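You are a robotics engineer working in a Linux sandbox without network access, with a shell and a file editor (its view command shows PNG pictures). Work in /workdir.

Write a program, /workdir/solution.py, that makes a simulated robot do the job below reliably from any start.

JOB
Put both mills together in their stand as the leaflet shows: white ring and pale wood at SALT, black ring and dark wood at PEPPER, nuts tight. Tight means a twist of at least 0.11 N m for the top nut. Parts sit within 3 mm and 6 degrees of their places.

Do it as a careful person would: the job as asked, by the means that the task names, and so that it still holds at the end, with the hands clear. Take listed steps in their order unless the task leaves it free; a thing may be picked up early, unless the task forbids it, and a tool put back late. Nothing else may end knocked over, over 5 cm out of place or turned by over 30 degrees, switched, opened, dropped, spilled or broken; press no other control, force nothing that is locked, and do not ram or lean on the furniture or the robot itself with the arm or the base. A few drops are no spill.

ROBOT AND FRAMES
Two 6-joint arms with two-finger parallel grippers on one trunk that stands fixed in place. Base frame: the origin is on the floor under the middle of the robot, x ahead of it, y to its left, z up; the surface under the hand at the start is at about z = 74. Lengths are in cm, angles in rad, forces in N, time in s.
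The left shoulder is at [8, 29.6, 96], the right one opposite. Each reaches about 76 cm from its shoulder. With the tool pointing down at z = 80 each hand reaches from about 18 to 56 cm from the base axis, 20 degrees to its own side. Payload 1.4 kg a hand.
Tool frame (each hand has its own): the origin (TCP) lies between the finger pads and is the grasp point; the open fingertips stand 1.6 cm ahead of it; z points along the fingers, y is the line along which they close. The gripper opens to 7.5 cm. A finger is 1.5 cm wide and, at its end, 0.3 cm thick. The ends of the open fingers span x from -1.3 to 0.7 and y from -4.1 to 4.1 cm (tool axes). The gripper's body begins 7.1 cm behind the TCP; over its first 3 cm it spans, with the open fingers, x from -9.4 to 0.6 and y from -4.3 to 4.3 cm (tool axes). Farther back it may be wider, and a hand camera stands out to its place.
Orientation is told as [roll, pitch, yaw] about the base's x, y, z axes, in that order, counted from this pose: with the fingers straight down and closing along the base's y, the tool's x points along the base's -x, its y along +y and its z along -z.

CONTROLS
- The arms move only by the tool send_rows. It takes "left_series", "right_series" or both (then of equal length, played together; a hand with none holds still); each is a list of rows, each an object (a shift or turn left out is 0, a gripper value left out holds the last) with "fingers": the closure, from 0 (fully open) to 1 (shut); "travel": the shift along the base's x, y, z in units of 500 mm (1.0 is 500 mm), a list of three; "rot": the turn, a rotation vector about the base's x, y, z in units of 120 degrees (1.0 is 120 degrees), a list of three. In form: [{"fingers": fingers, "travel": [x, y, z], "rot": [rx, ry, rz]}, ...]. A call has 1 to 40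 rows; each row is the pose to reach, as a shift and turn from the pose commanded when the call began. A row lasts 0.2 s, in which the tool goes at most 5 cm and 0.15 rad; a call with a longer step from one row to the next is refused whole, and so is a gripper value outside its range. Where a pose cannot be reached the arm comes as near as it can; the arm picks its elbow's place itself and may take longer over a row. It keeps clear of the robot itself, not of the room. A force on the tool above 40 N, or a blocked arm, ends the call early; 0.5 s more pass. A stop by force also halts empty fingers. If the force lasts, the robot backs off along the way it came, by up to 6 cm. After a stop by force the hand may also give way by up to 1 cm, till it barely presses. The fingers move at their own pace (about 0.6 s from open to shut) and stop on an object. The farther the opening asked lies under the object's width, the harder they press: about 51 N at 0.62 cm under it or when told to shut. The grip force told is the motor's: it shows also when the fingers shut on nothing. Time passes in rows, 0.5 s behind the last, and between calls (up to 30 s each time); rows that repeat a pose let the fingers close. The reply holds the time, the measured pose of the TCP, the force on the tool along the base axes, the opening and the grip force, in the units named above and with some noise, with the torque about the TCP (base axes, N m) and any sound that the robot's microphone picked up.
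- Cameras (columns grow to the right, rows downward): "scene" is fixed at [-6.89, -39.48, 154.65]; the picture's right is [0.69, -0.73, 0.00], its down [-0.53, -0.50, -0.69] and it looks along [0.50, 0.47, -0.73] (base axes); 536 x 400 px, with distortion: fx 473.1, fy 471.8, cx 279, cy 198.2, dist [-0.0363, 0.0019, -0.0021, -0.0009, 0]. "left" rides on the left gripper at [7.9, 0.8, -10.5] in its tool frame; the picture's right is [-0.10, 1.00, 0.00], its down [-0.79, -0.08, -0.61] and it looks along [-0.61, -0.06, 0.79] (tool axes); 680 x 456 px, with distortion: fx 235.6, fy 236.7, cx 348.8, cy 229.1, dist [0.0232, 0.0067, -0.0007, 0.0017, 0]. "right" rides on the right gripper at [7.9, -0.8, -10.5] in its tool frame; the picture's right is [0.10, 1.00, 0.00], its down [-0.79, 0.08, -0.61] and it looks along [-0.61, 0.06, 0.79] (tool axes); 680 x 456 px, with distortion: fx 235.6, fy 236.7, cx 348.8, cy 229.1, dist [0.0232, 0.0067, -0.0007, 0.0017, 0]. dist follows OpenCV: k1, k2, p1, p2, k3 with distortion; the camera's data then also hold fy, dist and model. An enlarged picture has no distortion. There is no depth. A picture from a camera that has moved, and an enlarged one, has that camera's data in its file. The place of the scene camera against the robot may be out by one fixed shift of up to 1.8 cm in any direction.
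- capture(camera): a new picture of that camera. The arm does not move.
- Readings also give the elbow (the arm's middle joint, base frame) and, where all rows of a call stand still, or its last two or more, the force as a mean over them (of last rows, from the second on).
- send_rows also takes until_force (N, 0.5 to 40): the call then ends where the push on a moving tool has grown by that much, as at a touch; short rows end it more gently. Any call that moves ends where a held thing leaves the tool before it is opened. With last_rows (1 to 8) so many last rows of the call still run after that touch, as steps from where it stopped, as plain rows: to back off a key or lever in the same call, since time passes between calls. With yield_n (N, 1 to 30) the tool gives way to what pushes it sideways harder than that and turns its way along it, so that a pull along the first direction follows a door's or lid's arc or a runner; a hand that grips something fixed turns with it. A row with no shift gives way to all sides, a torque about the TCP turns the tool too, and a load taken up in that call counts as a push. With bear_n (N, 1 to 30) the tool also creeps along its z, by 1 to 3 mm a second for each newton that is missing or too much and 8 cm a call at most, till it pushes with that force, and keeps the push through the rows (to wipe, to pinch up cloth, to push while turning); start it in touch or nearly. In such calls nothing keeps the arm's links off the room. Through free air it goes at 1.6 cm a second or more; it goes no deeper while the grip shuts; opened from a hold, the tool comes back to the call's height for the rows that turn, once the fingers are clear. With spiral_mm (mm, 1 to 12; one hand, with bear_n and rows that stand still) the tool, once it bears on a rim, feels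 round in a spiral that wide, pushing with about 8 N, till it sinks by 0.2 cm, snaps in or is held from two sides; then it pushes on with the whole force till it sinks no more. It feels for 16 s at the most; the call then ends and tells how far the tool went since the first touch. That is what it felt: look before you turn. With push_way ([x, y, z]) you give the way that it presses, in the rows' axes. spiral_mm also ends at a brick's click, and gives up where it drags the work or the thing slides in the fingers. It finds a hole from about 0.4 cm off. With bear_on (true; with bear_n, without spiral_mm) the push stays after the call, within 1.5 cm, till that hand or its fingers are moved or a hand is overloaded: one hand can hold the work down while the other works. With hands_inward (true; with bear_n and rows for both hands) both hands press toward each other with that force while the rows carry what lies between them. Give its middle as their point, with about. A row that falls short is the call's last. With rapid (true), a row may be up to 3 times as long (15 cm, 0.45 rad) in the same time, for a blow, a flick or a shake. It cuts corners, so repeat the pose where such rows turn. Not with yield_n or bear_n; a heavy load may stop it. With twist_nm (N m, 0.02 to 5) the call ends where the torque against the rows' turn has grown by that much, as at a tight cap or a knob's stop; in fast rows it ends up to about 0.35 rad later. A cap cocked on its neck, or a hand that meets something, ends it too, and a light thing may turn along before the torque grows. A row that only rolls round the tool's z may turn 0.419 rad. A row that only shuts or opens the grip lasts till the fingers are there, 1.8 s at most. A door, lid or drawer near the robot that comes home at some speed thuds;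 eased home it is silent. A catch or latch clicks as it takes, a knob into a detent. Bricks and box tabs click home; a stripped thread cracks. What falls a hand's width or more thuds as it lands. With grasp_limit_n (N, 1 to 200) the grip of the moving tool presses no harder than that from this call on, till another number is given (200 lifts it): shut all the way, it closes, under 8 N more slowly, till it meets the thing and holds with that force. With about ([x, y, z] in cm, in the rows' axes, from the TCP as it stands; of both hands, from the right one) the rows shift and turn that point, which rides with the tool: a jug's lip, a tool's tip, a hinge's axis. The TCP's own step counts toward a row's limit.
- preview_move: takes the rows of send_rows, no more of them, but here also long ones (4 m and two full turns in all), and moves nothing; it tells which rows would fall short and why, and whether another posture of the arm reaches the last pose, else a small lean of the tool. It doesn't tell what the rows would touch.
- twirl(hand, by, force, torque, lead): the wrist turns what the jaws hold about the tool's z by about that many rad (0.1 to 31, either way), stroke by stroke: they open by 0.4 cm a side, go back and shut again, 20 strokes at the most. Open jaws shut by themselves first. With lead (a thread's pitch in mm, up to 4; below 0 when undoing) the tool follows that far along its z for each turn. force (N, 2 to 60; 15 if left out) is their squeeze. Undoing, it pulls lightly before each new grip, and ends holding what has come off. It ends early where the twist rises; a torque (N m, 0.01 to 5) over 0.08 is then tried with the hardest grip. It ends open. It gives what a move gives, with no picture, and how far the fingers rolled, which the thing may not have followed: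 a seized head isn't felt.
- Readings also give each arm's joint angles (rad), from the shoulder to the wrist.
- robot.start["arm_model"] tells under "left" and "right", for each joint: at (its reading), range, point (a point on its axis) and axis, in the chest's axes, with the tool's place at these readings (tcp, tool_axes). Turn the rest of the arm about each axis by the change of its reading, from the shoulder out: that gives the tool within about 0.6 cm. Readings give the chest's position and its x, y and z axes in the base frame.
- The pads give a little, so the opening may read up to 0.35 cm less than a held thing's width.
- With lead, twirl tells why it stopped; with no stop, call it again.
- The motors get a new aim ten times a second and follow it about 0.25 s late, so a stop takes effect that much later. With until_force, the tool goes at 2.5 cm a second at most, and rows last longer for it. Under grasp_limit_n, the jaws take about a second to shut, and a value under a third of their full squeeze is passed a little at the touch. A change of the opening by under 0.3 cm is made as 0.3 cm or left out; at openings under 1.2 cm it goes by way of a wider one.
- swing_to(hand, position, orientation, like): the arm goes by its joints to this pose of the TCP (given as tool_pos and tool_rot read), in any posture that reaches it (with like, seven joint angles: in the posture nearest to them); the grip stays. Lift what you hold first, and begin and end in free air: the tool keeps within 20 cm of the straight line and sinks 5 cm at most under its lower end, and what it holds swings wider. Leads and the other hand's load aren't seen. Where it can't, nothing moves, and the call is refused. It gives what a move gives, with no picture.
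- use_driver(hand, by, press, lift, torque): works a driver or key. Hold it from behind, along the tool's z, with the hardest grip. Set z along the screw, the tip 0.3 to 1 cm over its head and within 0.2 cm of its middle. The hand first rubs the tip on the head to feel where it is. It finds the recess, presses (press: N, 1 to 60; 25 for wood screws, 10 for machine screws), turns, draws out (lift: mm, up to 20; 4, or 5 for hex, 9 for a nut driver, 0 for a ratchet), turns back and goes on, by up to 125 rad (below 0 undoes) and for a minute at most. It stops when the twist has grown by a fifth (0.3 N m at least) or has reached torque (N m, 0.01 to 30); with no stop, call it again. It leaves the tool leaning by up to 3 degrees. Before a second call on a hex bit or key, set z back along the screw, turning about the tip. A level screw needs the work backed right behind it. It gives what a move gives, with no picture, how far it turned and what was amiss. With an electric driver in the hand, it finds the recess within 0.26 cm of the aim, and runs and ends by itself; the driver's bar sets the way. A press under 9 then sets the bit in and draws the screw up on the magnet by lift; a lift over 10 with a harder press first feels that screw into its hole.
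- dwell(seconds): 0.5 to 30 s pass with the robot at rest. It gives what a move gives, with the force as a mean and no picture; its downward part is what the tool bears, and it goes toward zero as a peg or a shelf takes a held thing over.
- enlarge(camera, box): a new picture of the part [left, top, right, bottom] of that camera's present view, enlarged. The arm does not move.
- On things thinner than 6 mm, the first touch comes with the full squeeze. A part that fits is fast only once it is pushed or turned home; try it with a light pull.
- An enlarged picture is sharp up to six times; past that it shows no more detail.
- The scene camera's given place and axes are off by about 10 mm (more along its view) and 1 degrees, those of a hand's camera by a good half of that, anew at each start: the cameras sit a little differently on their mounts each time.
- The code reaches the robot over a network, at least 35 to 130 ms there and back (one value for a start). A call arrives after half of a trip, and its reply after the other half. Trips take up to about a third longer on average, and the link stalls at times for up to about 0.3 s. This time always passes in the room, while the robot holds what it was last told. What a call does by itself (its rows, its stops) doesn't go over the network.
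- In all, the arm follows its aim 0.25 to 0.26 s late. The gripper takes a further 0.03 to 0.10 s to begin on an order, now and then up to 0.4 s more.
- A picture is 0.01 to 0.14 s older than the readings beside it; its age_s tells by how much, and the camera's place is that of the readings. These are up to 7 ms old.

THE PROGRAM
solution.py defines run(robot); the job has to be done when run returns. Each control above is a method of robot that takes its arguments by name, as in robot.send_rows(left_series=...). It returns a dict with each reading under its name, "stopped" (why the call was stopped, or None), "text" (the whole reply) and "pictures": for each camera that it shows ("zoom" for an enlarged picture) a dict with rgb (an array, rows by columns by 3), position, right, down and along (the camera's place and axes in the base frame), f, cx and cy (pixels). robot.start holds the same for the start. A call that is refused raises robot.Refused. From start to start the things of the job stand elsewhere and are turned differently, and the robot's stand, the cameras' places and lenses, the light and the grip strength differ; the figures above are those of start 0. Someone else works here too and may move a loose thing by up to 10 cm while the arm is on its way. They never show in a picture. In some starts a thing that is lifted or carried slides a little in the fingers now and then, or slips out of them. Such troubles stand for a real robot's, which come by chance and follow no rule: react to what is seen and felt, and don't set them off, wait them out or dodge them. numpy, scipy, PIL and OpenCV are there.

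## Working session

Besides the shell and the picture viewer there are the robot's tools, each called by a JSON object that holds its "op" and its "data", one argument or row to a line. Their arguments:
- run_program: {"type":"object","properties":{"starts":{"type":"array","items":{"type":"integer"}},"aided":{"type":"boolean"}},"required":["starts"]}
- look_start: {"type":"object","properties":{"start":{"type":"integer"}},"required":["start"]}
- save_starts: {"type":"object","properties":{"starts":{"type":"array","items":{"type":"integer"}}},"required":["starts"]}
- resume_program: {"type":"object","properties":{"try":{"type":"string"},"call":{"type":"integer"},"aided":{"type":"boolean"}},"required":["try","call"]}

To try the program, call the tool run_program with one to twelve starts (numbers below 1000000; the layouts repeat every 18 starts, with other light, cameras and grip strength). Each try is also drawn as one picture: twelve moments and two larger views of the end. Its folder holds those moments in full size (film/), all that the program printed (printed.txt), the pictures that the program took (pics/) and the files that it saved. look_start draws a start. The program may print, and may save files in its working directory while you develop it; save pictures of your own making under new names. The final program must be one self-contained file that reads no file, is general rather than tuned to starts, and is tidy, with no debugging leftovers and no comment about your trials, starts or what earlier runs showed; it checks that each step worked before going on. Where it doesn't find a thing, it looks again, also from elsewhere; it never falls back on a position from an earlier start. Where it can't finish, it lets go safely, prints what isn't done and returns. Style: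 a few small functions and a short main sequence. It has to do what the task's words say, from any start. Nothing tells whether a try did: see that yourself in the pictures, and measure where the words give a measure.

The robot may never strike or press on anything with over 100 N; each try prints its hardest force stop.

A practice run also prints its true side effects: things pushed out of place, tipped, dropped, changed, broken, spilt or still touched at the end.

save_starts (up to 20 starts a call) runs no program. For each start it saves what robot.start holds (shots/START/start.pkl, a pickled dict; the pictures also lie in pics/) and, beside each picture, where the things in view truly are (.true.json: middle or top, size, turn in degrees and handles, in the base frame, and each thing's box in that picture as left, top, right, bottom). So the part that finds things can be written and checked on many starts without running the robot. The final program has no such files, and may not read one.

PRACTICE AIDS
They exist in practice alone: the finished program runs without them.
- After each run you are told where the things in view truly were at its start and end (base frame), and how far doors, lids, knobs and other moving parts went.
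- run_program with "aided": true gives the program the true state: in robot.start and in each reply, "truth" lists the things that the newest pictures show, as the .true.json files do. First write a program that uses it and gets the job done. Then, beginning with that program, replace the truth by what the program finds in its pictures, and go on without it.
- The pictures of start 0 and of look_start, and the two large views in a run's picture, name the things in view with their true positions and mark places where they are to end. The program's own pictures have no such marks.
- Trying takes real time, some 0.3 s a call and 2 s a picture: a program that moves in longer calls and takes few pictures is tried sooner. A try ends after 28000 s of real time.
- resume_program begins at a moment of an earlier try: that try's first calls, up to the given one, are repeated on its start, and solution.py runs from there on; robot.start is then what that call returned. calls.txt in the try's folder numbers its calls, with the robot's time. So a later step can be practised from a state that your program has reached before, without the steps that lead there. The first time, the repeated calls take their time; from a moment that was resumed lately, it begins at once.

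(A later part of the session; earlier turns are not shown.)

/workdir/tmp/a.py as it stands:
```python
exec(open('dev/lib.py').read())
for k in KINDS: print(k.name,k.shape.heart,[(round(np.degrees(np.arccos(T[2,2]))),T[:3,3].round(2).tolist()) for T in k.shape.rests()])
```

```bash
cd /workdir && ls && ls src dev runs | head -120 && wc -l src/*.py && cat build.sh
```

```text
__pycache__
build.sh
dev
mk.sh
mont.py
pics
runs
shots
solution.py
src
start0
tmp
dev:
an1.py
an2.py
an3.py
an4.py
an5.py
an8.py
an9.py
e1.py
e10.py
e11.py
e12.py
e2.py
e3.py
e4.py
e5.py
e6.py
e7.py
e8.py
e9.py
e_sing.py
fake.py
hooks.py
hooks2.py
kin.py
lib.py
mk_maps.py
moves.py
plot.py
show.py
sub.py
t_cal.py
t_cal2.py
t_cal3.py
t_f.py
t_fetch.py
t_fit.py
t_loc.py
t_plan.py
t_q.py
t_reach.py
t_run.py
t_stand.py
t_stand2.py
t_survey.py
t_survey2.py
t_v.py
t_yaw.py
xlib.py

runs:
002_start0
003_start0
004_start0
005_start0
005_start3
005_start5
005_start8
006_start0
007_start0
007_start7
008_start0
008_start1
008_start10
008_start11
008_start2
008_start3
008_start4
008_start5
008_start6
008_start7
008_start8
008_start9
009_start0
009_start2
009_start5
009_start8
010_start0
010_start2
010_start5
010_start8
011_start0
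011_start2
011_start5
012_start1
012_start3
013_start1
014_start0
014_start2
014_start5
014_start8
015_start5
017_start0
017_start13
017_start14
017_start2
017_start4
017_start5
017_start8
017_start9
018_start1
018_start10
018_start11
018_start12
018_start15
018_start16
018_start17
018_start22
018_start3
018_start31
018_start6
018_start7
019_start11

src:
10_geom.py
20_arm.py
25_shapes.py
30_vision.py
40_calib.py
  129 src/10_geom.py
  210 src/20_arm.py
  185 src/25_shapes.py
  213 src/30_vision.py
   96 src/40_calib.py
  128 src/50_plan.py
   76 src/60_parts.py
  128 src/70_bench.py
  181 src/74_survey.py
  126 src/78_choose.py
  158 src/80_handle.py
  184 src/84_mill.py
   56 src/86_fetch.py
  117 src/90_main.py
 1987 total
#!/bin/bash
# ./build.sh            -> final solution ; ./build.sh dev/a.py dev/b.py -> dev build with extras appended
cd /workdir; cat src/*.py "$@" > solution.py; python3 -m py_compile solution.py && wc -l solution.py
```

```bash
cd /workdir && cat src/10_geom.py src/20_arm.py src/25_shapes.py
```

```text
from copy import copy
from itertools import islice
from types import SimpleNamespace

import cv2
import numpy as np
from scipy.linalg import block_diag
from scipy.optimize import least_squares
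from scipy.spatial import ConvexHull, HalfspaceIntersection
from scipy.spatial.transform import Rotation

# Lengths are in cm and angles in rad. A pose is a 4 x 4 matrix; most helpers also take stacks of them.

TABLE = 74.0
UP = np.array([0.0, 0.0, 1.0])
rad = np.radians
inv = np.linalg.inv
norm = np.linalg.norm


def shift(x=0.0, y=0.0, z=0.0):
    xyz = np.stack(np.broadcast_arrays(x, y, z), -1)
    T = np.tile(np.eye(4), xyz.shape[:-1] + (1, 1))
    T[..., :3, 3] = xyz
    return T


def spin(axis, angle):
    """A turn about the x (0), y (1) or z (2) axis."""
    i, j = (axis + 1) % 3, (axis + 2) % 3
    T = np.tile(np.eye(4), np.shape(angle) + (1, 1))
    T[..., i, i] = T[..., j, j] = np.cos(angle)
    T[..., j, i] = np.sin(angle)
    T[..., i, j] = -np.sin(angle)
    return T


def from_twist(v):
    """The pose of a shift v[:3] and a rotation vector v[3:]."""
    v = np.asarray(v, float)
    T = shift(v[..., 0], v[..., 1], v[..., 2])
    T[..., :3, :3] = Rotation.from_rotvec(v[..., 3:].reshape(-1, 3)).as_matrix().reshape(v.shape[:-1] + (3, 3))
    return T


def to_twist(T):
    turn = Rotation.from_matrix(T[..., :3, :3].reshape(-1, 3, 3)).as_rotvec()
    return np.concatenate([T[..., :3, 3], turn.reshape(T.shape[:-2] + (3,))], -1)


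def carry(T, points):
    """Points given in the frame T, in T's parent frame."""
    return points @ np.swapaxes(T[..., :3, :3], -1, -2) + T[..., None, :3, 3]


def adjoint(T):
    """Maps a small twist in the frame T to the same motion in T's parent frame."""
    R, p = T[:3, :3], T[:3, 3]
    return np.block([[R, np.cross(p, R.T).T], [np.zeros((3, 3)), R]])


def jacobian(function, x, step=1e-4):
    here = function(x)
    return np.stack([(function(x + step * d) - here) / step for d in np.eye(len(x))], -1)


def unit(v):
    return v / (norm(v, axis=-1, keepdims=True) + 1e-12)


def grid(*axes):
    return np.stack(np.meshgrid(*axes, indexing="ij"), -1).reshape(-1, len(axes))


def wrap(angle, period=2 * np.pi):
    return (angle + period / 2) % period - period / 2


def upright(foot, yaw):
    return shift(*np.moveaxis(np.asarray(foot, float), -1, 0)) @ spin(2, yaw)


def yaw_of(T):
    return np.arctan2(T[..., 1, 0], T[..., 0, 0])


FINGERS_DOWN = spin(1, np.pi)


def hand_pose(position, heading, tilt):
    """The tool with level jaws, its fingers raised by tilt from straight down towards heading."""
    return upright(position, heading) @ spin(1, -tilt) @ FINGERS_DOWN


# ---------------------------------------------------------------- kinematics

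SHOULDERS = {"left": np.array([6.0, 30.0, 96.0]), "right": np.array([6.0, -30.0, 96.0])}
UPPER_ARM, FOREARM, WRIST, ELBOW_BEND = 26.40, 25.22, 7.39, 0.2402
FLANGE_TO_TOOL = FINGERS_DOWN @ shift(4.39, 0, 16.64)
JOINT_AXES = (2, 1, 1, 1, 0, 2)
LINKS = (shift(), shift(2), shift(z=UPPER_ARM) @ spin(1, -ELBOW_BEND),
         shift(z=FOREARM) @ spin(1, ELBOW_BEND - np.pi), shift(z=-WRIST), shift())
JOINT_LOW = np.array([-2.5, -1.536, 0.035, -1.536, -1.536, -2.059])
JOINT_HIGH = np.array([2.5, 2.059, 3.054, 1.536, 1.536, 2.059])


def joint_frames(side, q, links=LINKS):
    """The frames of the six joints and, last, of the tool."""
    frames = [shift(*SHOULDERS[side])]
    for j, axis in enumerate(JOINT_AXES):
        frames.append(frames[-1] @ links[j] @ spin(axis, q[..., j]))
    return frames[1:] + [frames[-1] @ FLANGE_TO_TOOL]


def joint_angles(side, T):
    """Joint angles for tool poses, and how much of the arm's stretch is left (negative: out of reach)."""
    flange = T @ inv(FLANGE_TO_TOOL)
    x, y, z = np.moveaxis(flange[..., :3, 3] - SHOULDERS[side], -1, 0)
    heading = np.arctan2(y, x)
    M = spin(2, -heading) @ flange
    pitch = np.arctan2(M[..., 0, 2], M[..., 2, 2])
    sway = np.arcsin(np.clip(-M[..., 1, 2], -1, 1))
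    roll = np.arctan2(M[..., 1, 0], M[..., 1, 1])
    out, up = np.hypot(x, y) - 2 + WRIST * np.sin(pitch), z + WRIST * np.cos(pitch)
    span = np.hypot(out, up)
    elbow = np.arccos(np.clip((span ** 2 - UPPER_ARM ** 2 - FOREARM ** 2) / (2 * UPPER_ARM * FOREARM), -1, 1))
    lift = np.arctan2(out, up) - np.arctan2(FOREARM * np.sin(elbow), UPPER_ARM + FOREARM * np.cos(elbow))
    wrist = np.pi + pitch - lift - elbow - ELBOW_BEND
    return np.stack([heading, lift, elbow + ELBOW_BEND, wrist, sway, roll], -1), UPPER_ARM + FOREARM - span


# ---------------------------------------------------------------- arms

# The readings' errors: shift and turn of the arm's foot, six joint offsets, sag of four joints, and a shift
# and turn of the tool on its flange. ERROR_MEAN and ERROR_SPREAD are what is assumed before measuring.
ERROR_MEAN = np.r_[np.zeros(12), -0.007, 0, -0.004, -0.007, np.zeros(6)]
ERROR_SPREAD = np.r_[1.2, 1.2, 0.8, 0.012, 0.015, 0.003, 0.008, 0.008, 0.008, 0.05, 0.05, 0.06,
                     [0.004] * 4, [0.05] * 3, [0.005] * 3]
SHOULDER_PLAY = 0.0022
DEAD_ZONE = np.array([0.0035, 0.008, 0.0075, 0.005, 0.005, 0.005])
DEAD_ZONE_PER_CM = np.array([0, 0.00036, 0, 0, 0, 0])
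FULL_OPENING = 7.5


def true_pose(side, reading, errors, slack=0.0):
    """Where the tool is when the motors tell the pose reading; slack (-1 to 1) is the first joint's play."""
    q = joint_angles(side, reading)[0]
    frames = joint_frames(side, q)
    weight = (frames[5] @ shift(z=-8))[..., :3, 3]
    levers = np.stack([np.cross(frames[j][..., :3, JOINT_AXES[j]], weight - frames[j][..., :3, 3])[..., 2] / length
                       for j, length in ((1, 50), (2, 30), (3, 10), (4, 10))], -1)
    q = q + errors[6:12]
    q[..., 1:5] += errors[12:16] * levers
    q[..., 0] -= SHOULDER_PLAY * slack
    return joint_frames(side, q, (from_twist(errors[:6]),) + LINKS[1:])[-1] @ from_twist(errors[16:])


def displaced(T, step):
    """T moved by step[:3] and turned about its own origin by step[3:], both in base axes."""
    moved = from_twist(step)
    moved[..., :3, :3] = moved[..., :3, :3] @ T[..., :3, :3]
    moved[..., :3, 3] += T[..., :3, 3]
    return moved


def displacement(start, end):
    step = to_twist(end @ inv(start))
    step[..., :3] = end[..., :3, 3] - start[..., :3, 3]
    return step


def straight(start, end, step=1.0, turn=0.06):
    """Poses along the straight way from start (left out) to end."""
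    way = displacement(start, end)
    count = int(max(norm(way[:3]) / step, norm(way[3:]) / turn)) + 1
    return displaced(start, np.linspace(0, 1, count + 1)[1:, None] * way)


def lead(side, q, trend):
    """How far the aim of the joints has to run ahead of them for friction to let them follow the trend."""
    reach = norm(joint_frames(side, q)[-1][..., :2, 3] - SHOULDERS[side][:2], axis=-1)
    dead_zone = DEAD_ZONE + np.maximum(reach - 33, 0)[..., None] * DEAD_ZONE_PER_CM
    return dead_zone * np.tanh(trend / 0.003)


class Trouble(Exception):
    """A step did not work."""


class Link:
    """The robot, with its newest readings."""

    def __init__(self, robot):
        self.robot, self.now = robot, dict(robot.start)
        self.arms = [Arm(self, side) for side in SHOULDERS]

    def call(self, control, **arguments):
        reply = getattr(self.robot, control)(**arguments)
        self.now.update(reply)
        return reply


class Arm:
    """One arm with its camera. Poses are true poses, as far as the calibration knows them."""

    def __init__(self, link, side):
        self.link, self.side = link, side
        self.errors, self.slack, self.ahead = ERROR_MEAN.copy(), 0.0, np.zeros(6)
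        self.lens = link.now["pictures"][side]
        self.given_mount = inv(self.reading) @ camera_pose(self.lens)
        self.mount = self.given_mount.copy()
        self.table_tint, self.held, self.hold, self.in_hand = None, None, None, None

    @property
    def other(self):
        return self.link.arms[self is self.link.arms[0]]

    def read(self, name):
        return self.link.now[f"{self.side}_{name}"]

    @property
    def reading(self):
        T = shift(*self.read("tool_pos"))
        T[:3, :3] = Rotation.from_euler("xyz", self.read("tool_rot")).as_matrix()
        return T @ FINGERS_DOWN

    @property
    def pose(self):
        return true_pose(self.side, self.reading, self.errors, self.slack)

    @property
    def width(self):
        return self.read("width")

    @property
    def joints(self):
        return joint_angles(self.side, self.reading)[0]

    def as_read(self, poses):
        """What the motors tell when the tool is at these poses."""
        reading = poses
        for _ in range(3):
            reading = displaced(reading, displacement(self.as_true(reading), poses))
        return reading

    def as_true(self, readings):
        return true_pose(self.side, readings, self.errors, self.slack)

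    def joints_for(self, poses):
        return joint_angles(self.side, self.as_read(poses))[0]

    def pose_at(self, q):
        return self.as_true(joint_frames(self.side, q)[-1])

    def send(self, steps, fingers=None, **options):
        """Plays rows (shift and turn from the present aim); tells whether they ended at a rising twist or fell short."""
        rows = [dict(travel=(s[:3] / 50).tolist(), rot=(s[3:] / rad(120)).tolist()) for s in steps]
        if fingers is not None:
            rows = [dict(row, fingers=fingers) for row in rows]
        before = self.joints[0]
        reply = self.link.call("send_rows", **{self.side + "_series": rows}, **options)
        self.slack = float(np.clip(self.slack + (self.joints[0] - before) / SHOULDER_PLAY, -1, 1))
        stop = reply["stopped"] or ""
        ending = "twist" if "torque grew" in stop else "short" if "short by" in reply["text"] else None
        if ending or stop:
            self.ahead = np.zeros(6)
        if stop and ending != "twist":
            raise Trouble(f"the {self.side} arm was stopped ({stop})")
        return ending

    def drive(self, path, touching=False, **options):
        """Takes the joints along the path, aiming ahead by what friction holds back. Unless the hand touches
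        something, a part of the miss is put down to the load and allowed for from then on."""
        way = np.vstack([self.joints] * 3 + [path])
        aims = path + lead(self.side, path, way[3:] - way[:-3])
        corners = joint_frames(self.side, np.vstack([self.joints + self.ahead, aims]))[-1]
        poses = np.concatenate([corners[:1]] + [straight(a, b, 4.5, 0.14) for a, b in zip(corners, corners[1:])])
        for first in range(0, len(poses) - 1, 40):
            ending = self.send(displacement(poses[first], poses[first + 1:first + 41]), **options)
            if ending:
                return ending
        self.ahead = aims[-1] - self.joints - (0 if touching else 0.35) * (path[-1] - self.joints)
        return None

    def follow(self, poses, **options):
        return self.drive(self.joints_for(poses), **options)

    def move(self, goal, step=1.2, **options):
        return self.follow(straight(self.pose, goal, step), **options)

    @property
    def part_pose(self):
        return self.pose @ self.in_hand

    def holding(self, poses):
        """The tool's poses that have the held part at these poses."""
        return poses @ inv(self.in_hand)

    def relax(self):
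        """Stops pushing on whatever the hand touches."""
        self.drive(self.joints[None], touching=True)

    def settle(self, goal, point, within, tries=10):
        """Corrects till the given point of the tool is within that distance, sideways, of its place at the goal.
        Every move misses a little; small misses are mended with the three big joints alone."""
        for _ in range(tries):
            off = displacement(self.pose @ shift(*point), goal @ shift(*point))
            if norm(off[:2]) < within and abs(off[2]) < within + 0.15 and norm(off[3:]) < 0.018:
                return True
            q = self.joints
            if norm(off[3:]) > 0.014:
                change = self.joints_for(goal) - q
            else:
                slope = jacobian(lambda q: carry(self.pose_at(q), np.array([point]))[0], q)[:, :3]
                change = np.r_[np.linalg.solve(slope.T @ slope + 9 * np.eye(3), slope.T @ off[:3]), 0, 0, 0]
            change[0] += SHOULDER_PLAY * np.tanh(abs(change[0]) / 0.002) * (np.sign(change[0]) - self.slack)
            self.drive((q + change)[None])
        return False

    def open_to(self, width):
        self.send(np.zeros((2, 6)), fingers=float(np.clip(1 - width / FULL_OPENING, 0, 1)))

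    def grip(self, force):
        self.send(np.zeros((3, 6)), fingers=1.0, grasp_limit_n=force)

    def enlarge(self, middle, share):
        """A picture without distortion of that share of the camera's view; middle runs from 0 to 1."""
        middle = np.clip(middle, share / 2, 1 - share / 2)
        box = np.r_[middle - share / 2, middle + share / 2] * np.tile(self.lens["rgb"].shape[1::-1], 2)
        reply = self.link.call("enlarge", camera=self.side, box=box.round(1).tolist())
        return View(reply["pictures"]["zoom"], self.pose @ self.mount, self)

    def look(self, point, size):
        """A picture of a field size cm high round the point."""
        lens, (x, y, z) = self.lens, carry(inv(self.pose @ self.mount), np.array([point]))[0]
        ray = np.array([x, y]) / max(z, 1.0)
        ray *= 1 + lens["dist"][0] * (ray @ ray) + lens["dist"][1] * (ray @ ray) ** 2
        share = lens["f"] * size * norm([x, y, z]) / max(z, 1.0) ** 2 / len(lens["rgb"])
        return self.enlarge((lens["f"] * ray + [lens["cx"], lens["cy"]]) / lens["rgb"].shape[1::-1], np.clip(share, 1 / 6, 1))


# ---------------------------------------------------------------- shapes
# A shape tells its edges as seen from an eye in its own frame: points, their tangents and, where that is
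# known, the direction in which the picture gets brighter.

def polyline(corners, spacing):
    """Points at about the spacing along a line through the corners, and their tangents."""
    corners = np.asarray(corners, float)
    steps = np.diff(corners, axis=0)
    length = np.r_[0, np.cumsum(norm(steps, axis=1))]
    count = max(1, int(length[-1] / spacing))
    at = (np.arange(count) + 0.5) * length[-1] / count
    piece = np.searchsorted(length, at) - 1
    tangents = unit(steps)[piece]
    return corners[piece] + tangents * (at - length[piece])[:, None], tangents


def square(half, centre):
    return centre + half * np.array([[1, 1, 0], [-1, 1, 0], [-1, -1, 0], [1, -1, 0], [1, 1, 0]])


def joined(pieces):
    return tuple(np.concatenate(column) for column in zip(*pieces))


class StandShape:
    """The stand; its origin is the middle of its top."""
    HALF, CORNER, SOCKET_HALF, PLATE, HEIGHT = (11.2, 5.2), 1.84, 1.266, 0.76, 2.0
    middle, radius, spacing = np.zeros(3), HALF[0], 0.25

    def __init__(self, sockets):
        self.sockets = sockets

    def edges(self, eye, spacing):
        angles = np.linspace(0, np.pi / 2, 9) + np.pi / 2 * np.arange(4)[:, None]
        centres = np.array([[1, 1], [-1, 1], [-1, -1], [1, -1]]) * np.subtract(self.HALF, self.CORNER)
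        rim = (centres[:, None] + self.CORNER * np.dstack([np.cos(angles), np.sin(angles)])).reshape(-1, 2)
        points, tangents = polyline(np.c_[rim, np.zeros(len(rim))][np.r_[:len(rim), 0]], spacing)
        inward = np.cross(UP, tangents)
        pieces = [(points, tangents, inward)]
        facing = ((points - eye) * inward).sum(1) > 0.2 * eye[2]
        pieces.append((points[facing] - self.PLATE * UP, tangents[facing], inward[facing]))
        for socket in self.sockets:
            points, tangents = polyline(square(self.SOCKET_HALF, socket), spacing / 1.5)
            pieces.append((points, tangents, np.cross(tangents, UP)))
        return joined(pieces)


class Fingers:
    """The two fingers in the tool's frame: wedges whose flat inner faces are width apart."""
    FRONT, TIP, BASE = 0.62, 1.6, -6.3
    BACK = np.array([[-0.55, 1.55], [-2.1, -0.2], [-9.4, -5.3], [-9.4, -6.3]])
    THICKNESS = np.array([[0.275, 1.6], [0.735, -1.0], [2.4, -5.8]])
    middle, spacing = np.zeros(3), 0.05

    def __init__(self, width):
        self.half = width / 2

    def back(self, z):
        return np.interp(-z, -self.BACK[:, 1], self.BACK[:, 0])

    def thickness(self, z):
        return np.interp(-z, -self.THICKNESS[:, 1], self.THICKNESS[:, 0])

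    def edges(self, eye, spacing):
        pieces = []
        for side in (-1, 1):
            outer = [[self.FRONT, side * (self.half + self.thickness(z)), z] for z in (1.3, -0.8)]
            inner = [[self.back(z), side * self.half, z] for z in (1.35, -0.1)]
            tip = [[x, side * self.half, self.TIP] for x in (0.3, -0.4)]
            end = [[self.FRONT, side * (self.half + y), self.TIP] for y in (0.06, 0.22)]
            for line, brighter in ((outer, (0, side, 0)), (inner, (0, -side, 0)), (tip, UP), (end, UP)):
                points, tangents = polyline(line, spacing / (3 if line is end else 1))
                pieces.append((points, tangents, np.tile(brighter, (len(points), 1))))
        return joined(pieces)

    def hides(self, eye, points, margin):
        way = points[:, None] + unit(eye - points)[:, None] * np.r_[0:4:0.12, 4:30:0.4][:, None]
        x, y, z = np.moveaxis(way, -1, 0)
        finger = (abs(y) > self.half - margin) & (abs(y) < self.half + self.thickness(z) + margin)
        body = (abs(y) < 4.6) & (z < self.BASE)
        return ((finger | body) & (z < self.TIP + margin) & (z > -20)
                & (x < self.FRONT + margin) & (x > self.back(z) - margin)).any(1)


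class Turned:
    """A body of revolution. Its profile runs (radius, height) from the foot up the outside to the top;
    creases are the numbers of the profile's corners that show as a line against the body itself."""
    spacing = 0.04

    def __init__(self, profile, creases=(), bore=0.0):
        self.profile, self.creases, self.bore = np.array(profile, float), creases, bore
        self.radius, self.height = self.profile.max(0)
        self.middle = UP * self.height / 2
        heights = np.linspace(0, self.height, 100)
        self.heart = UP * np.average(heights, weights=np.interp(heights, *self.profile.T[::-1]) ** 2)

    def rests(self):
        """The poses in which it can rest on the table with its heart over the origin, upright first."""
        section = np.vstack([self.profile, self.profile * [-1, 1]]) - self.heart[1:]
        hull, poses = ConvexHull(section), []
        for ends, (outward, upward, offset) in zip(section[hull.simplices], hull.equations):
            along = ends @ [-upward, outward]
            if outward > -1e-6 and along.min() < -0.2 and along.max() > 0.2:
                poses.append(shift(z=TABLE - offset) @ spin(1, np.arctan2(abs(outward), -upward)) @ shift(*-self.heart))
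        return sorted(poses, key=lambda T: -T[2, 2])

    def lying(self):
        return min(self.rests(), key=lambda T: abs(T[2, 2]))

    def hides(self, eye, points, margin):
        rays = unit(eye - points)
        nearest = ((self.middle - points) * rays).sum(1, keepdims=True)
        steps = np.maximum(nearest + np.linspace(-1, 1, 90) * np.hypot(self.radius, self.height / 2), 0.05)
        x, y, z = np.moveaxis(points[:, None] + rays[:, None] * steps[..., None], -1, 0)
        radius = np.interp(z, self.profile[:, 1], self.profile[:, 0])
        return ((z > -margin) & (z < self.height + margin) & (np.hypot(x, y) < radius + margin)).any(1)

    def edges(self, eye, spacing):
        corners = np.vstack([[0, 0], self.profile, [0, self.height]])
        normals = unit(np.diff(corners, axis=0))[:, ::-1] * [1, -1]
        distance, bearing = np.hypot(*eye[:2]), np.arctan2(eye[1], eye[0])

        def faces_eye(k, angles):
            return (normals[k, 0] * (distance * np.cos(angles - bearing) - corners[k, 0])
                    + normals[k, 1] * (eye[2] - corners[k, 1])) > 0

        def circle(radius, z):
            angles = np.linspace(0, 2 * np.pi, int(2 * np.pi * radius / spacing) + 4, endpoint=False)
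            outward = np.c_[np.cos(angles), np.sin(angles), 0 * angles]
            return angles, radius * outward + z * UP, np.cross(UP, outward)

        pieces = []
        for k in range(1, len(corners) - 1):
            angles, points, tangents = circle(*corners[k])
            below, above = faces_eye(k - 1, angles), faces_eye(k, angles)
            keep = (below != above) | (below & above & (k - 1 in self.creases))
            pieces.append((points[keep], tangents[keep]))
            if abs(normals[k, 0]) > 0.05:
                cosine = (corners[k, 0] - normals[k, 1] / normals[k, 0] * (eye[2] - corners[k, 1])) / distance
                for angle in bearing + np.array([-1, 1]) * np.arccos(cosine) if abs(cosine) < 1 else ():
                    ends = corners[k:k + 2, [0, 0, 1]] * [np.cos(angle), np.sin(angle), 1]
                    pieces.append(polyline(ends, spacing))
        if self.bore and eye[2] > self.height + 0.1 * distance:
            pieces.append(circle(self.bore, self.height)[1:])
        points, tangents = joined(pieces)
        keep = ~self.hides(eye, points, -0.02)
        return points[keep], tangents[keep], np.zeros((keep.sum(), 3))


class Spindle(Turned):
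    """A turned rod, burr and flange on a square foot, which takes the place of the profile's first piece."""

    def __init__(self, profile, creases, half, chamfer):
        super().__init__(profile, creases)
        self.half, self.chamfer, self.flange = half, chamfer, self.profile[1, 1]
        self.foot = SimpleNamespace(edges=self.foot_edges, middle=np.zeros(3), spacing=self.spacing)

    def foot_edges(self, eye, spacing):
        corners = square(self.half, UP * self.chamfer)
        facing = (corners[:-1] + corners[1:])[:, :2] @ eye[:2] > 2 * self.half ** 2 + 0.3 * norm(eye[:2])
        lines = [corners[k:k + 2] for k in range(4) if facing[k]]
        lines += [[corners[k], [*corners[k, :2], self.flange]] for k in range(4) if facing[k] != facing[k - 1]]
        points, tangents = joined([polyline(line, spacing) for line in lines or [corners]])
        keep = ~self.hides(eye, points, 0.0)
        return points[keep], tangents[keep], np.zeros((keep.sum(), 3))

    def edges(self, eye, spacing):
        turned = super().edges(eye, spacing)
        keep = turned[0][:, 2] > self.flange - 0.01
        return joined([[column[keep] for column in turned], self.foot_edges(eye, spacing)])


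# The sockets stand off the middle, away from the words; as these are read, SALT is on the left, at -x.
SOCKETS = np.array([[-5.8, 0.6, 0], [5.8, 0.6, 0]])
STAND, STAND_TURNED, STAND_OUTLINE = StandShape(SOCKETS), StandShape(-SOCKETS), StandShape([])
SPINDLE = Spindle([(1.0, 0.0), (1.0, 0.81), (1.75, 0.81), (1.75, 1.11), (1.25, 1.11), (1.25, 1.5), (0.6, 2.7),
                   (0.3, 2.7), (0.3, 15.02), (0.18, 15.2)], creases=(3,), half=1.205, chamfer=0.12)
RING = Turned([(1.77, 0.0), (1.9, 0.05), (1.9, 1.4), (1.75, 1.6)], creases=(3,), bore=1.31)
BARREL = Turned([(2.57, 0.0), (2.69, 0.22), (2.69, 2.03), (2.15, 4.95), (2.095, 5.7), (2.15, 6.32), (2.49, 8.78),
                 (2.44, 9.6), (2.29, 9.8)], bore=1.33)
HEAD = Turned([(0.935, 0.0), (1.11, 0.19), (1.11, 0.8), (2.1, 0.8), (2.57, 1.59), (2.595, 2.77), (2.415, 3.26),
               (1.69, 4.26), (1.4, 4.4)], bore=0.335)
NUT = Turned([(0.535, 0.0), (1.077, 0.305), (1.077, 1.41), (0.8, 1.8)], creases=(3,))
```

```bash
cd /workdir && cat src/30_vision.py src/40_calib.py src/50_plan.py
```

```text
# ---------------------------------------------------------------- fitting outlines to pictures

def camera_pose(picture):
    T = shift(*picture["position"])
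    T[:3, :3] = Rotation.from_matrix(np.transpose([picture[k] for k in ("right", "down", "along")])).as_matrix()
    return T


def blur(image, sigma):
    return cv2.GaussianBlur(image, (0, 0), sigma)


def sample(image, pixels, outside=0.0):
    """The image at pixel positions (an array of rows x columns x 2), interpolated."""
    return cv2.remap(image, pixels.astype(np.float32), None, cv2.INTER_LINEAR, borderValue=(outside,) * 3)


def tints(rgb):
    """Colours in units of how much the table's own colour varies."""
    red, green, blue = np.moveaxis(np.log(rgb + 8), -1, 0)
    return np.stack([(green - red) / 0.04, (green - blue) / 0.09, green / 0.8], -1)


class View:
    """A picture, with the pose of its camera and the fingers of both hands as they then were."""

    def __init__(self, picture, pose, arm):
        self.rgb = np.asarray(picture["rgb"], np.float32)
        self.f, self.centre = picture["f"], np.array([picture["cx"], picture["cy"]])
        self.pose, self.size, self.table_tint = pose, np.array(self.rgb.shape[1::-1]), arm.table_tint
        self.fingers = [(Fingers(hand.width), hand.pose) for hand in (arm, arm.other)]
        red, green, blue = np.moveaxis(self.rgb, -1, 0)
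        self.features = blur(np.dstack([(red + green + blue) / 3, 1.5 * (red - green), 0.7 * (green - blue)]), 0.8)

    @property
    def eye(self):
        return self.pose[:3, 3]

    def project(self, points):
        local = carry(inv(self.pose), points)
        return self.centre + self.f * local[..., :2] / np.maximum(local[..., 2:], 0.1)

    def rays(self, pixels):
        local = np.concatenate([(pixels - self.centre) / self.f, np.ones(pixels.shape[:-1] + (1,))], -1)
        return local @ self.pose[:3, :3].T

    def at_height(self, pixels, z):
        rays = self.rays(pixels)
        return self.eye + rays * ((z - self.eye[2]) / np.minimum(rays[..., 2], -1e-3))[..., None]

    def shows(self, pixels, border=4):
        return np.all((pixels > border) & (pixels < self.size - 1 - border), -1)

    def covered(self):
        """1 where the picture shows something other than the table, else 0."""
        return (norm(tints(blur(self.rgb, 1.3)) - self.table_tint, axis=-1) > 1.2).astype(np.float32)

    def edge_field(self, tolerance):
        """Direction of the edges within the tolerance (pixels) as cosine and sine of twice their angle."""
        smooth = blur(self.features, 0.5 + tolerance / 4)
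        dy, dx = np.gradient(smooth, axis=(0, 1))
        xx, yy, xy = (blur((a * b).sum(-1), tolerance / 2) for a, b in ((dx, dx), (dy, dy), (dx, dy)))
        return np.dstack([xx - yy, 2 * xy]) / (xx + yy + (6 / (1 + tolerance / 2)) ** 2)[..., None]


class Trace:
    """The visible edges of a shape at the pose T in a view, and how they move with a small change of T."""

    def __init__(self, view, shape, T, hiders=()):
        eye = carry(inv(T), view.eye[None])[0]
        self.scale = view.f / max(carry(inv(view.pose) @ T, shape.middle[None])[0, 2], 1.0)
        points, tangents, brighter = shape.edges(eye, max(5 / self.scale, shape.spacing))
        world = carry(T, points)
        keep = view.shows(view.project(world))
        for hider, place in hiders:
            keep &= ~hider.hides(carry(inv(place), view.eye[None])[0], carry(inv(place), world), 0.12)
        self.visible = keep.mean() if len(keep) else 0.0
        points, tangents, brighter, world = points[keep], tangents[keep], brighter[keep], world[keep]
        self.points, self.pixels = points, view.project(world)

        def flow(direction):
            return (view.project(world + 1e-3 * direction @ T[:3, :3].T) - self.pixels) * 1e3

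        self.along = unit(flow(tangents))
        self.normals = self.along[:, ::-1] * [1, -1]
        self.polarity = np.sign(np.round((flow(brighter) * self.normals).sum(-1), 3))
        self.flows = np.stack([flow(a) for a in np.eye(3)] + [flow(np.cross(a, points)) for a in np.eye(3)], -1)
        self.slopes = np.einsum("nk,nkj->nj", self.normals, self.flows)

    def peaks(self, view, reach):
        """Edges across the trace within reach: their offsets in pixels and strengths from 0 to 1."""
        offsets = np.arange(-reach - 2, reach + 2.1)
        lines = self.pixels[:, None] + offsets[:, None] * self.normals[:, None]
        values = np.mean([sample(view.features, lines + k * self.along[:, None], np.nan) for k in (-1.5, 0, 1.5)], 0)
        change = np.nan_to_num(values[:, 2:] - values[:, :-2]) / 2
        power = norm(change, axis=-1)
        before, here, after = power[:, :-2], power[:, 1:-1], power[:, 2:]
        where = offsets[2:-2] + np.clip(0.5 * (before - after) / (before - 2 * here + after - 1e-6), -0.5, 0.5)
        proper = (here >= before) & (here > after) & (change[:, 1:-1, 0] * self.polarity[:, None] >= 0)
        return where, proper * here ** 2 / (here ** 2 + 2.0 ** 2)


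def seek(view, shape, T, cov, hiders):
    """Slides the shape's outline over the picture, and tries its two most uncertain other changes, as far as
    cov allows. Returns the pose that best meets edges, and how near that is in pixels."""
    trace = Trace(view, shape, T, hiders)
    if len(trace.pixels) < 12:
        return T, 0.0
    flow = trace.flows.mean(0)
    slide = flow @ cov @ flow.T + np.eye(2)
    gain = cov @ flow.T @ inv(slide)
    root = np.linalg.cholesky(cov - gain @ flow @ cov + 1e-12 * np.eye(6))
    _, sizes, modes = np.linalg.svd(trace.slopes @ root / np.sqrt(len(trace.pixels)), full_matrices=False)
    tolerance = float(np.clip(max(sizes[0] / 4, sizes[1] / 2, norm(sizes[2:])), 1.5, 9))
    stride = int(max(1, tolerance * 0.7))
    rx, ry = (np.clip(3.5 * np.sqrt(np.diag(slide)), 4, 220) // stride * stride).astype(int)
    field = np.pad(view.edge_field(tolerance), ((ry, ry), (rx, rx), (0, 0)))
    shifts = np.dstack(np.meshgrid(np.arange(-rx, rx + 1, stride), np.arange(-ry, ry + 1, stride)))
    unlikely = np.einsum("abi,ij,abj->ab", shifts, inv(slide), shifts)
    points, normals = trace.points[::len(trace.points) // 80 + 1], trace.normals[::len(trace.points) // 80 + 1]
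    directions = np.c_[normals[:, 0] ** 2 - normals[:, 1] ** 2, 2 * normals.prod(1)].astype(np.float32)
    counts = np.minimum(np.round(1.5 * sizes[:2] / tolerance - 0.3), (6, 3))
    best = (-np.inf, T)
    for amounts in grid(*(np.arange(-n, n + 1) * 3 / (n + 0.5) for n in counts)):
        change = root @ modes[:2].T @ amounts
        pixels = np.clip(view.project(carry(T @ from_twist(change), points)).round().astype(int), 0, view.size - 1)
        score = sum(field[v:v + 2 * ry + 1:stride, u:u + 2 * rx + 1:stride] @ direction
                    for (u, v), direction in zip(pixels, directions))
        score = score / len(points) - 0.004 * (unlikely + amounts @ amounts)
        if score.max() > best[0]:
            best = score.max(), T @ from_twist(change + gain @ shifts.reshape(-1, 2)[score.argmax()])
    return best[1], tolerance


class Fit:
    """The pose of a shape that lays its outline on the picture's edges, starting from the pose T whose
    uncertainty (shift and turn in its own axes) is cov. quality is the share of the outline that was met."""

    def __init__(self, view, shape, T, cov, hiders=()):
        self.pose, self.cov, self.information, self.quality, self.visible = T, cov, np.zeros((6, 6)), 0.0, 0.0
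        pose, tolerance = seek(view, shape, T, cov, hiders)
        for width in np.geomspace(max(1.5 * tolerance, 1.0), 0.8, 5):
            trace = Trace(view, shape, pose, hiders)
            if len(trace.pixels) < 12:
                return
            where, strength = trace.peaks(view, int(3 * width + 2))
            noise = max(width, 0.012 * trace.scale) ** 2 * max(1.0, len(where) / 60)
            before, step = to_twist(inv(T) @ pose), np.zeros(6)
            for _ in range(6):
                share = strength * np.exp(-0.5 * ((where - (trace.slopes @ step)[:, None]) / width) ** 2)
                share /= share.sum(1, keepdims=True) + 0.1
                information = (trace.slopes.T * share.sum(1)) @ trace.slopes / noise
                pull = trace.slopes.T @ (share * where).sum(1) / noise - inv(cov) @ before
                step = np.linalg.solve(information + inv(cov), pull)
            pose = pose @ from_twist(step)
        near = abs(where - (trace.slopes @ step)[:, None]) < max(1.2, 0.025 * trace.scale)
        self.pose, self.information, self.cov = pose, information, inv(information + inv(cov))
        self.quality, self.visible = (strength * near).max(1).mean(), trace.visible


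def spread(*deviations):
    return np.diag(np.square(np.hstack(deviations)))


def loose(pose, pivot, shifts, turns):
    """The uncertainty of a pose that may be shifted along the pivot's axes and turned about them."""
    lever = adjoint(inv(pose) @ pivot)
    return lever @ spread(shifts, turns) @ lever.T


class Guess:
    """Where a shape is thought to be; radius is that of the piece whose size in a picture tells its distance."""
    MET, SURE, GOOD = 0.55, 0.66, 0.78

    def __init__(self, shape, pose, cov, radius=None):
        self.shape, self.pose, self.cov, self.radius, self.qualities = shape, pose, cov, radius or shape.radius, []

    @property
    def middle(self):
        return carry(self.pose, self.shape.middle[None])[0]

    @property
    def quality(self):
        return max(self.qualities, default=0)

    def blur_error(self, view):
        """The shift along the line of sight that the blur of an outline can feign, in the shape's own axes."""
        sight = self.middle - view.eye
        return (0.05 * unit(sight) + 0.7 * sight * (sight @ view.pose[:3, 2]) / (view.f * self.radius)) @ self.pose[:3, :3]


def measure(views, guesses, hiders):
    """Corrects the guesses so that they fit the views; hiders(view, guess) tells what may be in the way.
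    The first view's camera is trusted. Each further one may be a little off, by the same for all guesses."""
    size, cov = 6 * len(guesses), block_diag(*[guess.cov for guess in guesses])
    for rank, view in enumerate(map(copy, views)):
        anchor, doubt = shift(*guesses[0].middle), 1.0 if rank else 0.01
        cov = block_diag(cov[:size, :size], doubt ** 2 * spread([0.25] * 3, [0.005] * 3))
        for k, guess in enumerate(guesses):
            slope = np.c_[np.eye(size)[6 * k:6 * k + 6], adjoint(inv(guess.pose) @ anchor)]
            sight = np.r_[guess.blur_error(view), 0, 0, 0]
            prior = slope @ cov @ slope.T + np.outer(sight, sight) + spread([0.01] * 3, [0.001] * 3)
            fit = Fit(view, guess.shape, guess.pose, prior, hiders(view, guess))
            guess.qualities.append(fit.quality)
            if fit.quality > Guess.MET:
                gain = cov @ slope.T @ inv(prior)
                *changes, offset = from_twist((gain @ to_twist(inv(guess.pose) @ fit.pose)).reshape(-1, 6))
                cov = cov - gain @ (prior - fit.cov) @ gain.T
                view.pose = anchor @ inv(anchor @ offset) @ view.pose
                for other, change in zip(guesses, changes):
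                    other.pose = other.pose @ change


# ---------------------------------------------------------------- calibration

def measure_mount(arm):
    """Finds how the camera sits on the hand from its pictures of the fingers, and the table's colour in it."""
    arm.table_tint = np.median(tints(arm.enlarge(np.array([0.5, 0.25]), 0.4).rgb), axis=(0, 1))
    turn = adjoint(shift(*arm.mount[:3, 3]))
    cov = turn @ spread([0.55] * 3, [0.009] * 3) @ turn.T
    for width in (2.6, 6.0, 4.0):
        arm.open_to(width)
        view = arm.look(carry(arm.pose, np.array([[-0.3, 0, 0.6]]))[0], 0.67 * (width + 3.5))
        fit = Fit(view, Fingers(arm.width), arm.pose, cov)
        if fit.quality > 0.6:
            arm.mount = inv(fit.pose) @ view.pose
            cov = fit.cov + spread([0.02] * 3, [0.001] * 3)


def fit_stand(view, pose, cov):
    """Fits the stand both ways round; returns the better fit, and by how much the given way is the better one."""
    rough = Fit(view, STAND_OUTLINE, pose, cov, view.fingers).pose
    fits = [Fit(view, shape, rough, spread([0.2] * 3, [0.015] * 3), view.fingers) for shape in (STAND, STAND_TURNED)]
    return max(fits, key=lambda fit: fit.quality), fits[0].quality - fits[1].quality


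class Calibration:
    """Works out the errors of both arms' readings, and where the stand is, from pictures of the stand. It also
    collects the table's colours beside it, and votes on whether the stand is the right way round."""
    NOISE = spread([0.03] * 3, [0.0008] * 3)

    def __init__(self, arms, stand):
        self.arms, self.sights, self.votes, self.tints = arms, [], 0.0, {side: [] for side in SHOULDERS}
        self.mean = np.r_[stand[:2, 3], yaw_of(stand), ERROR_MEAN, ERROR_MEAN]
        self.deviation = np.r_[3.0, 3.0, 0.1, ERROR_SPREAD, ERROR_SPREAD]
        self.x, self.cov = self.mean.copy(), spread(self.deviation)

    def errors(self, x, side):
        return x[3:].reshape(2, -1)[int(side == "right")]

    def stand(self, x=None):
        x = self.x if x is None else x
        return shift(x[0], x[1], TABLE + STAND.HEIGHT) @ spin(2, x[2])

    def stand_from_tool(self, x, side, reading, slack):
        return inv(true_pose(side, reading, self.errors(x, side), slack)) @ self.stand(x)

    def observe(self, arm):
        """Takes one more picture of the stand into account; tells whether the stand was where it should be."""
        state, back = (arm.side, arm.reading, arm.slack), inv(self.stand()) @ arm.pose
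        slope = jacobian(lambda x: to_twist(back @ self.stand_from_tool(x, *state)), self.x)
        noise = adjoint(back) @ self.NOISE @ adjoint(back).T
        doubt = slope @ self.cov @ slope.T + 9 * noise
        view = arm.look(self.stand()[:3, 3], 19 + 3 * np.sqrt(np.trace(doubt[:3, :3])))
        fit, vote = fit_stand(view, self.stand(), doubt)
        if fit.quality < 0.72 or fit.visible < 0.6:
            return False
        self.votes += vote
        self.sights.append((*state, inv(fit.pose) @ arm.pose, inv(np.linalg.cholesky(fit.cov + noise))))
        self.solve()
        beside = view.project(carry(fit.pose, grid(np.arange(-15, 16.0), [-10, -9, 9, 10], [-STAND.HEIGHT])))
        self.tints[arm.side] += list(tints(sample(view.rgb, beside[None]))[0, view.shows(beside)])
        return True

    def solve(self):
        groups = [(side, *map(np.array, zip(*[s[1:] for s in self.sights if s[0] == side])))
                  for side in {s[0] for s in self.sights}]

        def misfit(z):
            x = self.mean + z * self.deviation
            rows = [np.einsum("nij,nj->ni", whiten, to_twist(seen @ self.stand_from_tool(x, side, reading, slack)))
                    for side, reading, slack, seen, whiten in groups]
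            return np.r_[np.concatenate(rows).ravel(), z]

        result = least_squares(misfit, (self.x - self.mean) / self.deviation, loss="soft_l1", f_scale=2.5, max_nfev=6)
        self.x = self.mean + result.x * self.deviation
        self.cov = inv(result.jac.T @ result.jac) * np.outer(self.deviation, self.deviation)
        for arm in self.arms:
            arm.errors = self.errors(self.x, arm.side)


def calibration_poses(arm, stand, count):
    """Poses high over the table that show the stand, in postures as different as can be."""
    heading = np.arctan2(*(stand - SHOULDERS[arm.side])[1::-1])
    turn, reach, z, aim, tilt, roll = np.random.default_rng(0).uniform(
        [-0.35, 25, 95, -1.0, -0.1, -0.2], [0.35, 58, 102, 1.0, 0.8, 0.2], (4000, 6)).T
    places = np.c_[SHOULDERS[arm.side][:2] + reach[:, None] * np.c_[np.cos(heading + turn), np.sin(heading + turn)], z]
    poses = hand_pose(places, heading + turn + aim, tilt) @ spin(2, roll)
    q, room = joint_room(arm, poses)
    x, y, depth = carry(inv(poses @ arm.mount), stand[None])[:, 0].T
    good = (room > 1) & (abs(x / depth) < 0.6) & (abs(y / depth + 0.48) < 0.2) & (depth > 0)
    good &= (poses @ arm.mount)[:, 2, 3] - stand[2] > 0.55 * depth
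    poses, q = poses[good], q[good] * [2, 1, 1, 1, 1, 0.7]
    chosen = [norm(q - q.mean(0), axis=1).argmin()]
    while len(chosen) < count:
        chosen.append(norm(q[:, None] - q[chosen], axis=-1).min(1).argmax())
    return poses[chosen]


# ---------------------------------------------------------------- keeping clear of things

def hand_balls(width):
    """Balls (x, y, z, radius in the tool's frame) that cover the fingers, the gripper's body and the camera."""
    fingers, balls = Fingers(width), []
    for z in (1.45, 0.4, -0.8, -2.0, -3.3, -4.6, -5.8):
        back, thickness = fingers.back(z), fingers.thickness(z)
        faces = fingers.half + np.array([0.15, thickness - 0.15] if thickness > 0.6 else [thickness / 2])
        balls.append(grid(np.linspace(0.47, back + 0.15, int(2 - back / 1.4)), np.r_[faces, -faces], [z], [0.15]))
    balls += [grid(np.linspace(-9, 0.2, 7), np.linspace(-4.2, 4.2, 7), [-6.7], [0.4]),
              grid(np.linspace(-8.2, -0.6, 3), np.linspace(-3.2, 3.2, 3), [-8.6], [1.6]),
              grid([-4.39], [0], [-12.5, -15.5, -18.5], [3.6]),
              grid([0.5, 2.5, 4.5, 6.5], [0], [-11.7], [1.1]),
              grid([8.6], [-0.8, 0.8], [-11.4], [1.6])]
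    return np.vstack(balls)


def arm_balls(side, q):
    """Balls along the forearm and the wrist."""
    elbow, wrist, swivel = (frame[..., None, :3, 3] for frame in joint_frames(side, q)[2:5])
    centres = np.concatenate([elbow + (wrist - elbow) * np.linspace(0, 1, 6)[:, None], swivel], -2)
    return np.concatenate([centres, np.full(centres.shape[:-1] + (1,), 4.5)], -1)


def placed_balls(poses, balls):
    centres = carry(poses, balls[:, :3])
    return np.concatenate([centres, np.broadcast_to(balls[:, 3:], centres.shape[:-1] + (1,))], -1)


def block(T, half):
    """A box about the pose T as planes (outward normal, distance)."""
    normals = np.vstack([T[:3, :3].T, -T[:3, :3].T])
    return np.c_[normals, normals @ T[:3, 3] + np.r_[half, half]]


BEAM = block(shift(4.75, 0, 81), (11.75, 45.5, 7))
TRUNK = [[-6, 0, 4, 200], [6, 30, 7, 102], [6, -30, 7, 102]]


class Obstacles:
    """Upright posts (x, y, radius, top), convex blocks, balls and the table."""

    def __init__(self, posts, blocks, balls):
        self.posts, self.blocks, self.balls = np.reshape(posts, (-1, 4)), blocks, np.reshape(balls, (-1, 4))

    def distance(self, balls, table=True):
        """The least gap for each set of balls. The table is known so well that it needs hardly any."""
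        centres, radii = balls[..., :3].astype(np.float32), balls[..., 3]
        gap = np.full(radii.shape, np.inf)
        for x, y, radius, top in self.posts:
            beside, above = np.hypot(centres[..., 0] - x, centres[..., 1] - y) - radius, centres[..., 2] - top
            gap = np.minimum(gap, np.where((beside > 0) & (above > 0), np.hypot(beside, above), np.maximum(beside, above)))
        for planes in self.blocks:
            gap = np.minimum(gap, (centres @ planes[:, :3].T - planes[:, 3]).max(-1))
        low, high = centres.reshape(-1, 3).min(0), centres.reshape(-1, 3).max(0)
        for ball in self.balls:
            if norm(np.clip(ball[:3], low, high) - ball[:3]) < ball[3] + 12:
                gap = np.minimum(gap, norm(centres - ball[:3], axis=-1) - ball[3])
        over_table = centres[..., 2] - radii - TABLE if table else np.inf
        return np.minimum(gap - radii, np.where(over_table > 0.15, over_table + 2.5, over_table)).min(-1)


def joint_room(arm, poses):
    """Joint angles for the poses, and how far these are from the arm's limits (about in cm; negative: beyond).
    The elbow has to stay bent, as a nearly straight arm shakes."""
    q, stretch = joint_angles(arm.side, arm.as_read(poses))
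    return q, np.minimum(stretch - 1.3, 15 * (np.minimum(q - JOINT_LOW, JOINT_HIGH - q).min(-1) - 0.04))


def clearance(arm, poses, balls, obstacles, q=None):
    q = joint_angles(arm.side, poses)[0] if q is None else q
    return obstacles.distance(np.concatenate([placed_balls(poses, balls), arm_balls(arm.side, q)], -2))


def swing(arm, start, end, step=1.5):
    """Poses from start (left out) to end with the joints turning evenly."""
    q = arm.joints_for(np.array([start, end]))
    fine = q[0] + np.linspace(0, 1, 13)[:, None] * (q[1] - q[0])
    tools = joint_frames(arm.side, fine)[-1]
    legs = displacement(tools[:-1], tools[1:])
    count = int(12 * max(norm(legs[:, :3], axis=1).max() / step, norm(legs[:, 3:], axis=1).max() / (0.035 * step))) + 1
    q = q[0] + np.linspace(0, 1, count + 1)[1:, None] * (q[1] - q[0])
    return arm.pose_at(q)


def stopovers(arm, T):
    """The pose T and poses in reach above it and towards the shoulder."""
    back = unit((SHOULDERS[arm.side] - T[:3, 3]) * [1, 1, 0])
    heights = [T[2, 3] + 5] + [z for z in (92, 98, 104, 110) if z > T[2, 3] + 7]
    steps = np.array([np.r_[back * pull + UP * (z - T[2, 3]), 0, 0, 0] for z in heights for pull in (0, 5, 12, 22)])
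    poses = displaced(T, steps)
    return [T, *poses[joint_room(arm, poses)[1] > 0]]


def find_way(arm, goal, balls, obstacles):
    """A clear way from the tool's pose to the goal as a list of corners, or None. The gap to the obstacles has to
    grow away from both ends, up to a margin that is as wide as can be had."""
    start = arm.pose
    ends = np.array([start, goal])
    at_ends, known = clearance(arm, ends, balls, obstacles), {}
    outs, ins = stopovers(arm, start), stopovers(arm, goal)

    def is_clear(a, b, margin, slope):
        key = (a.tobytes(), b.tobytes())
        if key not in known:
            poses = swing(arm, a, b)
            known[key] = clearance(arm, poses, balls, obstacles), norm(poses[:, None, :3, 3] - ends[:, :3, 3], axis=-1)
        gaps, away = known[key]
        return np.all(gaps >= np.minimum(margin, (at_ends - 0.25 + slope * away).min(1)))

    ways = sorted(([start, a, b, goal] for a in outs for b in ins),
                  key=lambda way: norm(np.diff([T[:3, 3] for T in way], axis=0), axis=1).sum())
    for margin, slope in ((7.0, 0.3), (3.0, 0.1), (1.2, 0.1)):
        for way in ways:
            if all(is_clear(way[k], way[k + 1], margin, slope) for k in (0, 2, 1)):
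                return [T for k, T in enumerate(way) if k == 0 or T is not way[k - 1]]
    return None


def travel(arm, goal, balls, obstacles):
    """Goes to the goal round the obstacles; tells whether it got there."""
    way = find_way(arm, goal, balls, obstacles)
    if way is None:
        return False
    legs = [swing(arm, a, b, 3.0 if norm(a[:3, 3] - b[:3, 3]) > 12 else 2.0) for a, b in zip(way, way[1:])]
    return not arm.follow(np.concatenate([np.concatenate([leg, leg[-1:]]) for leg in legs]))
```

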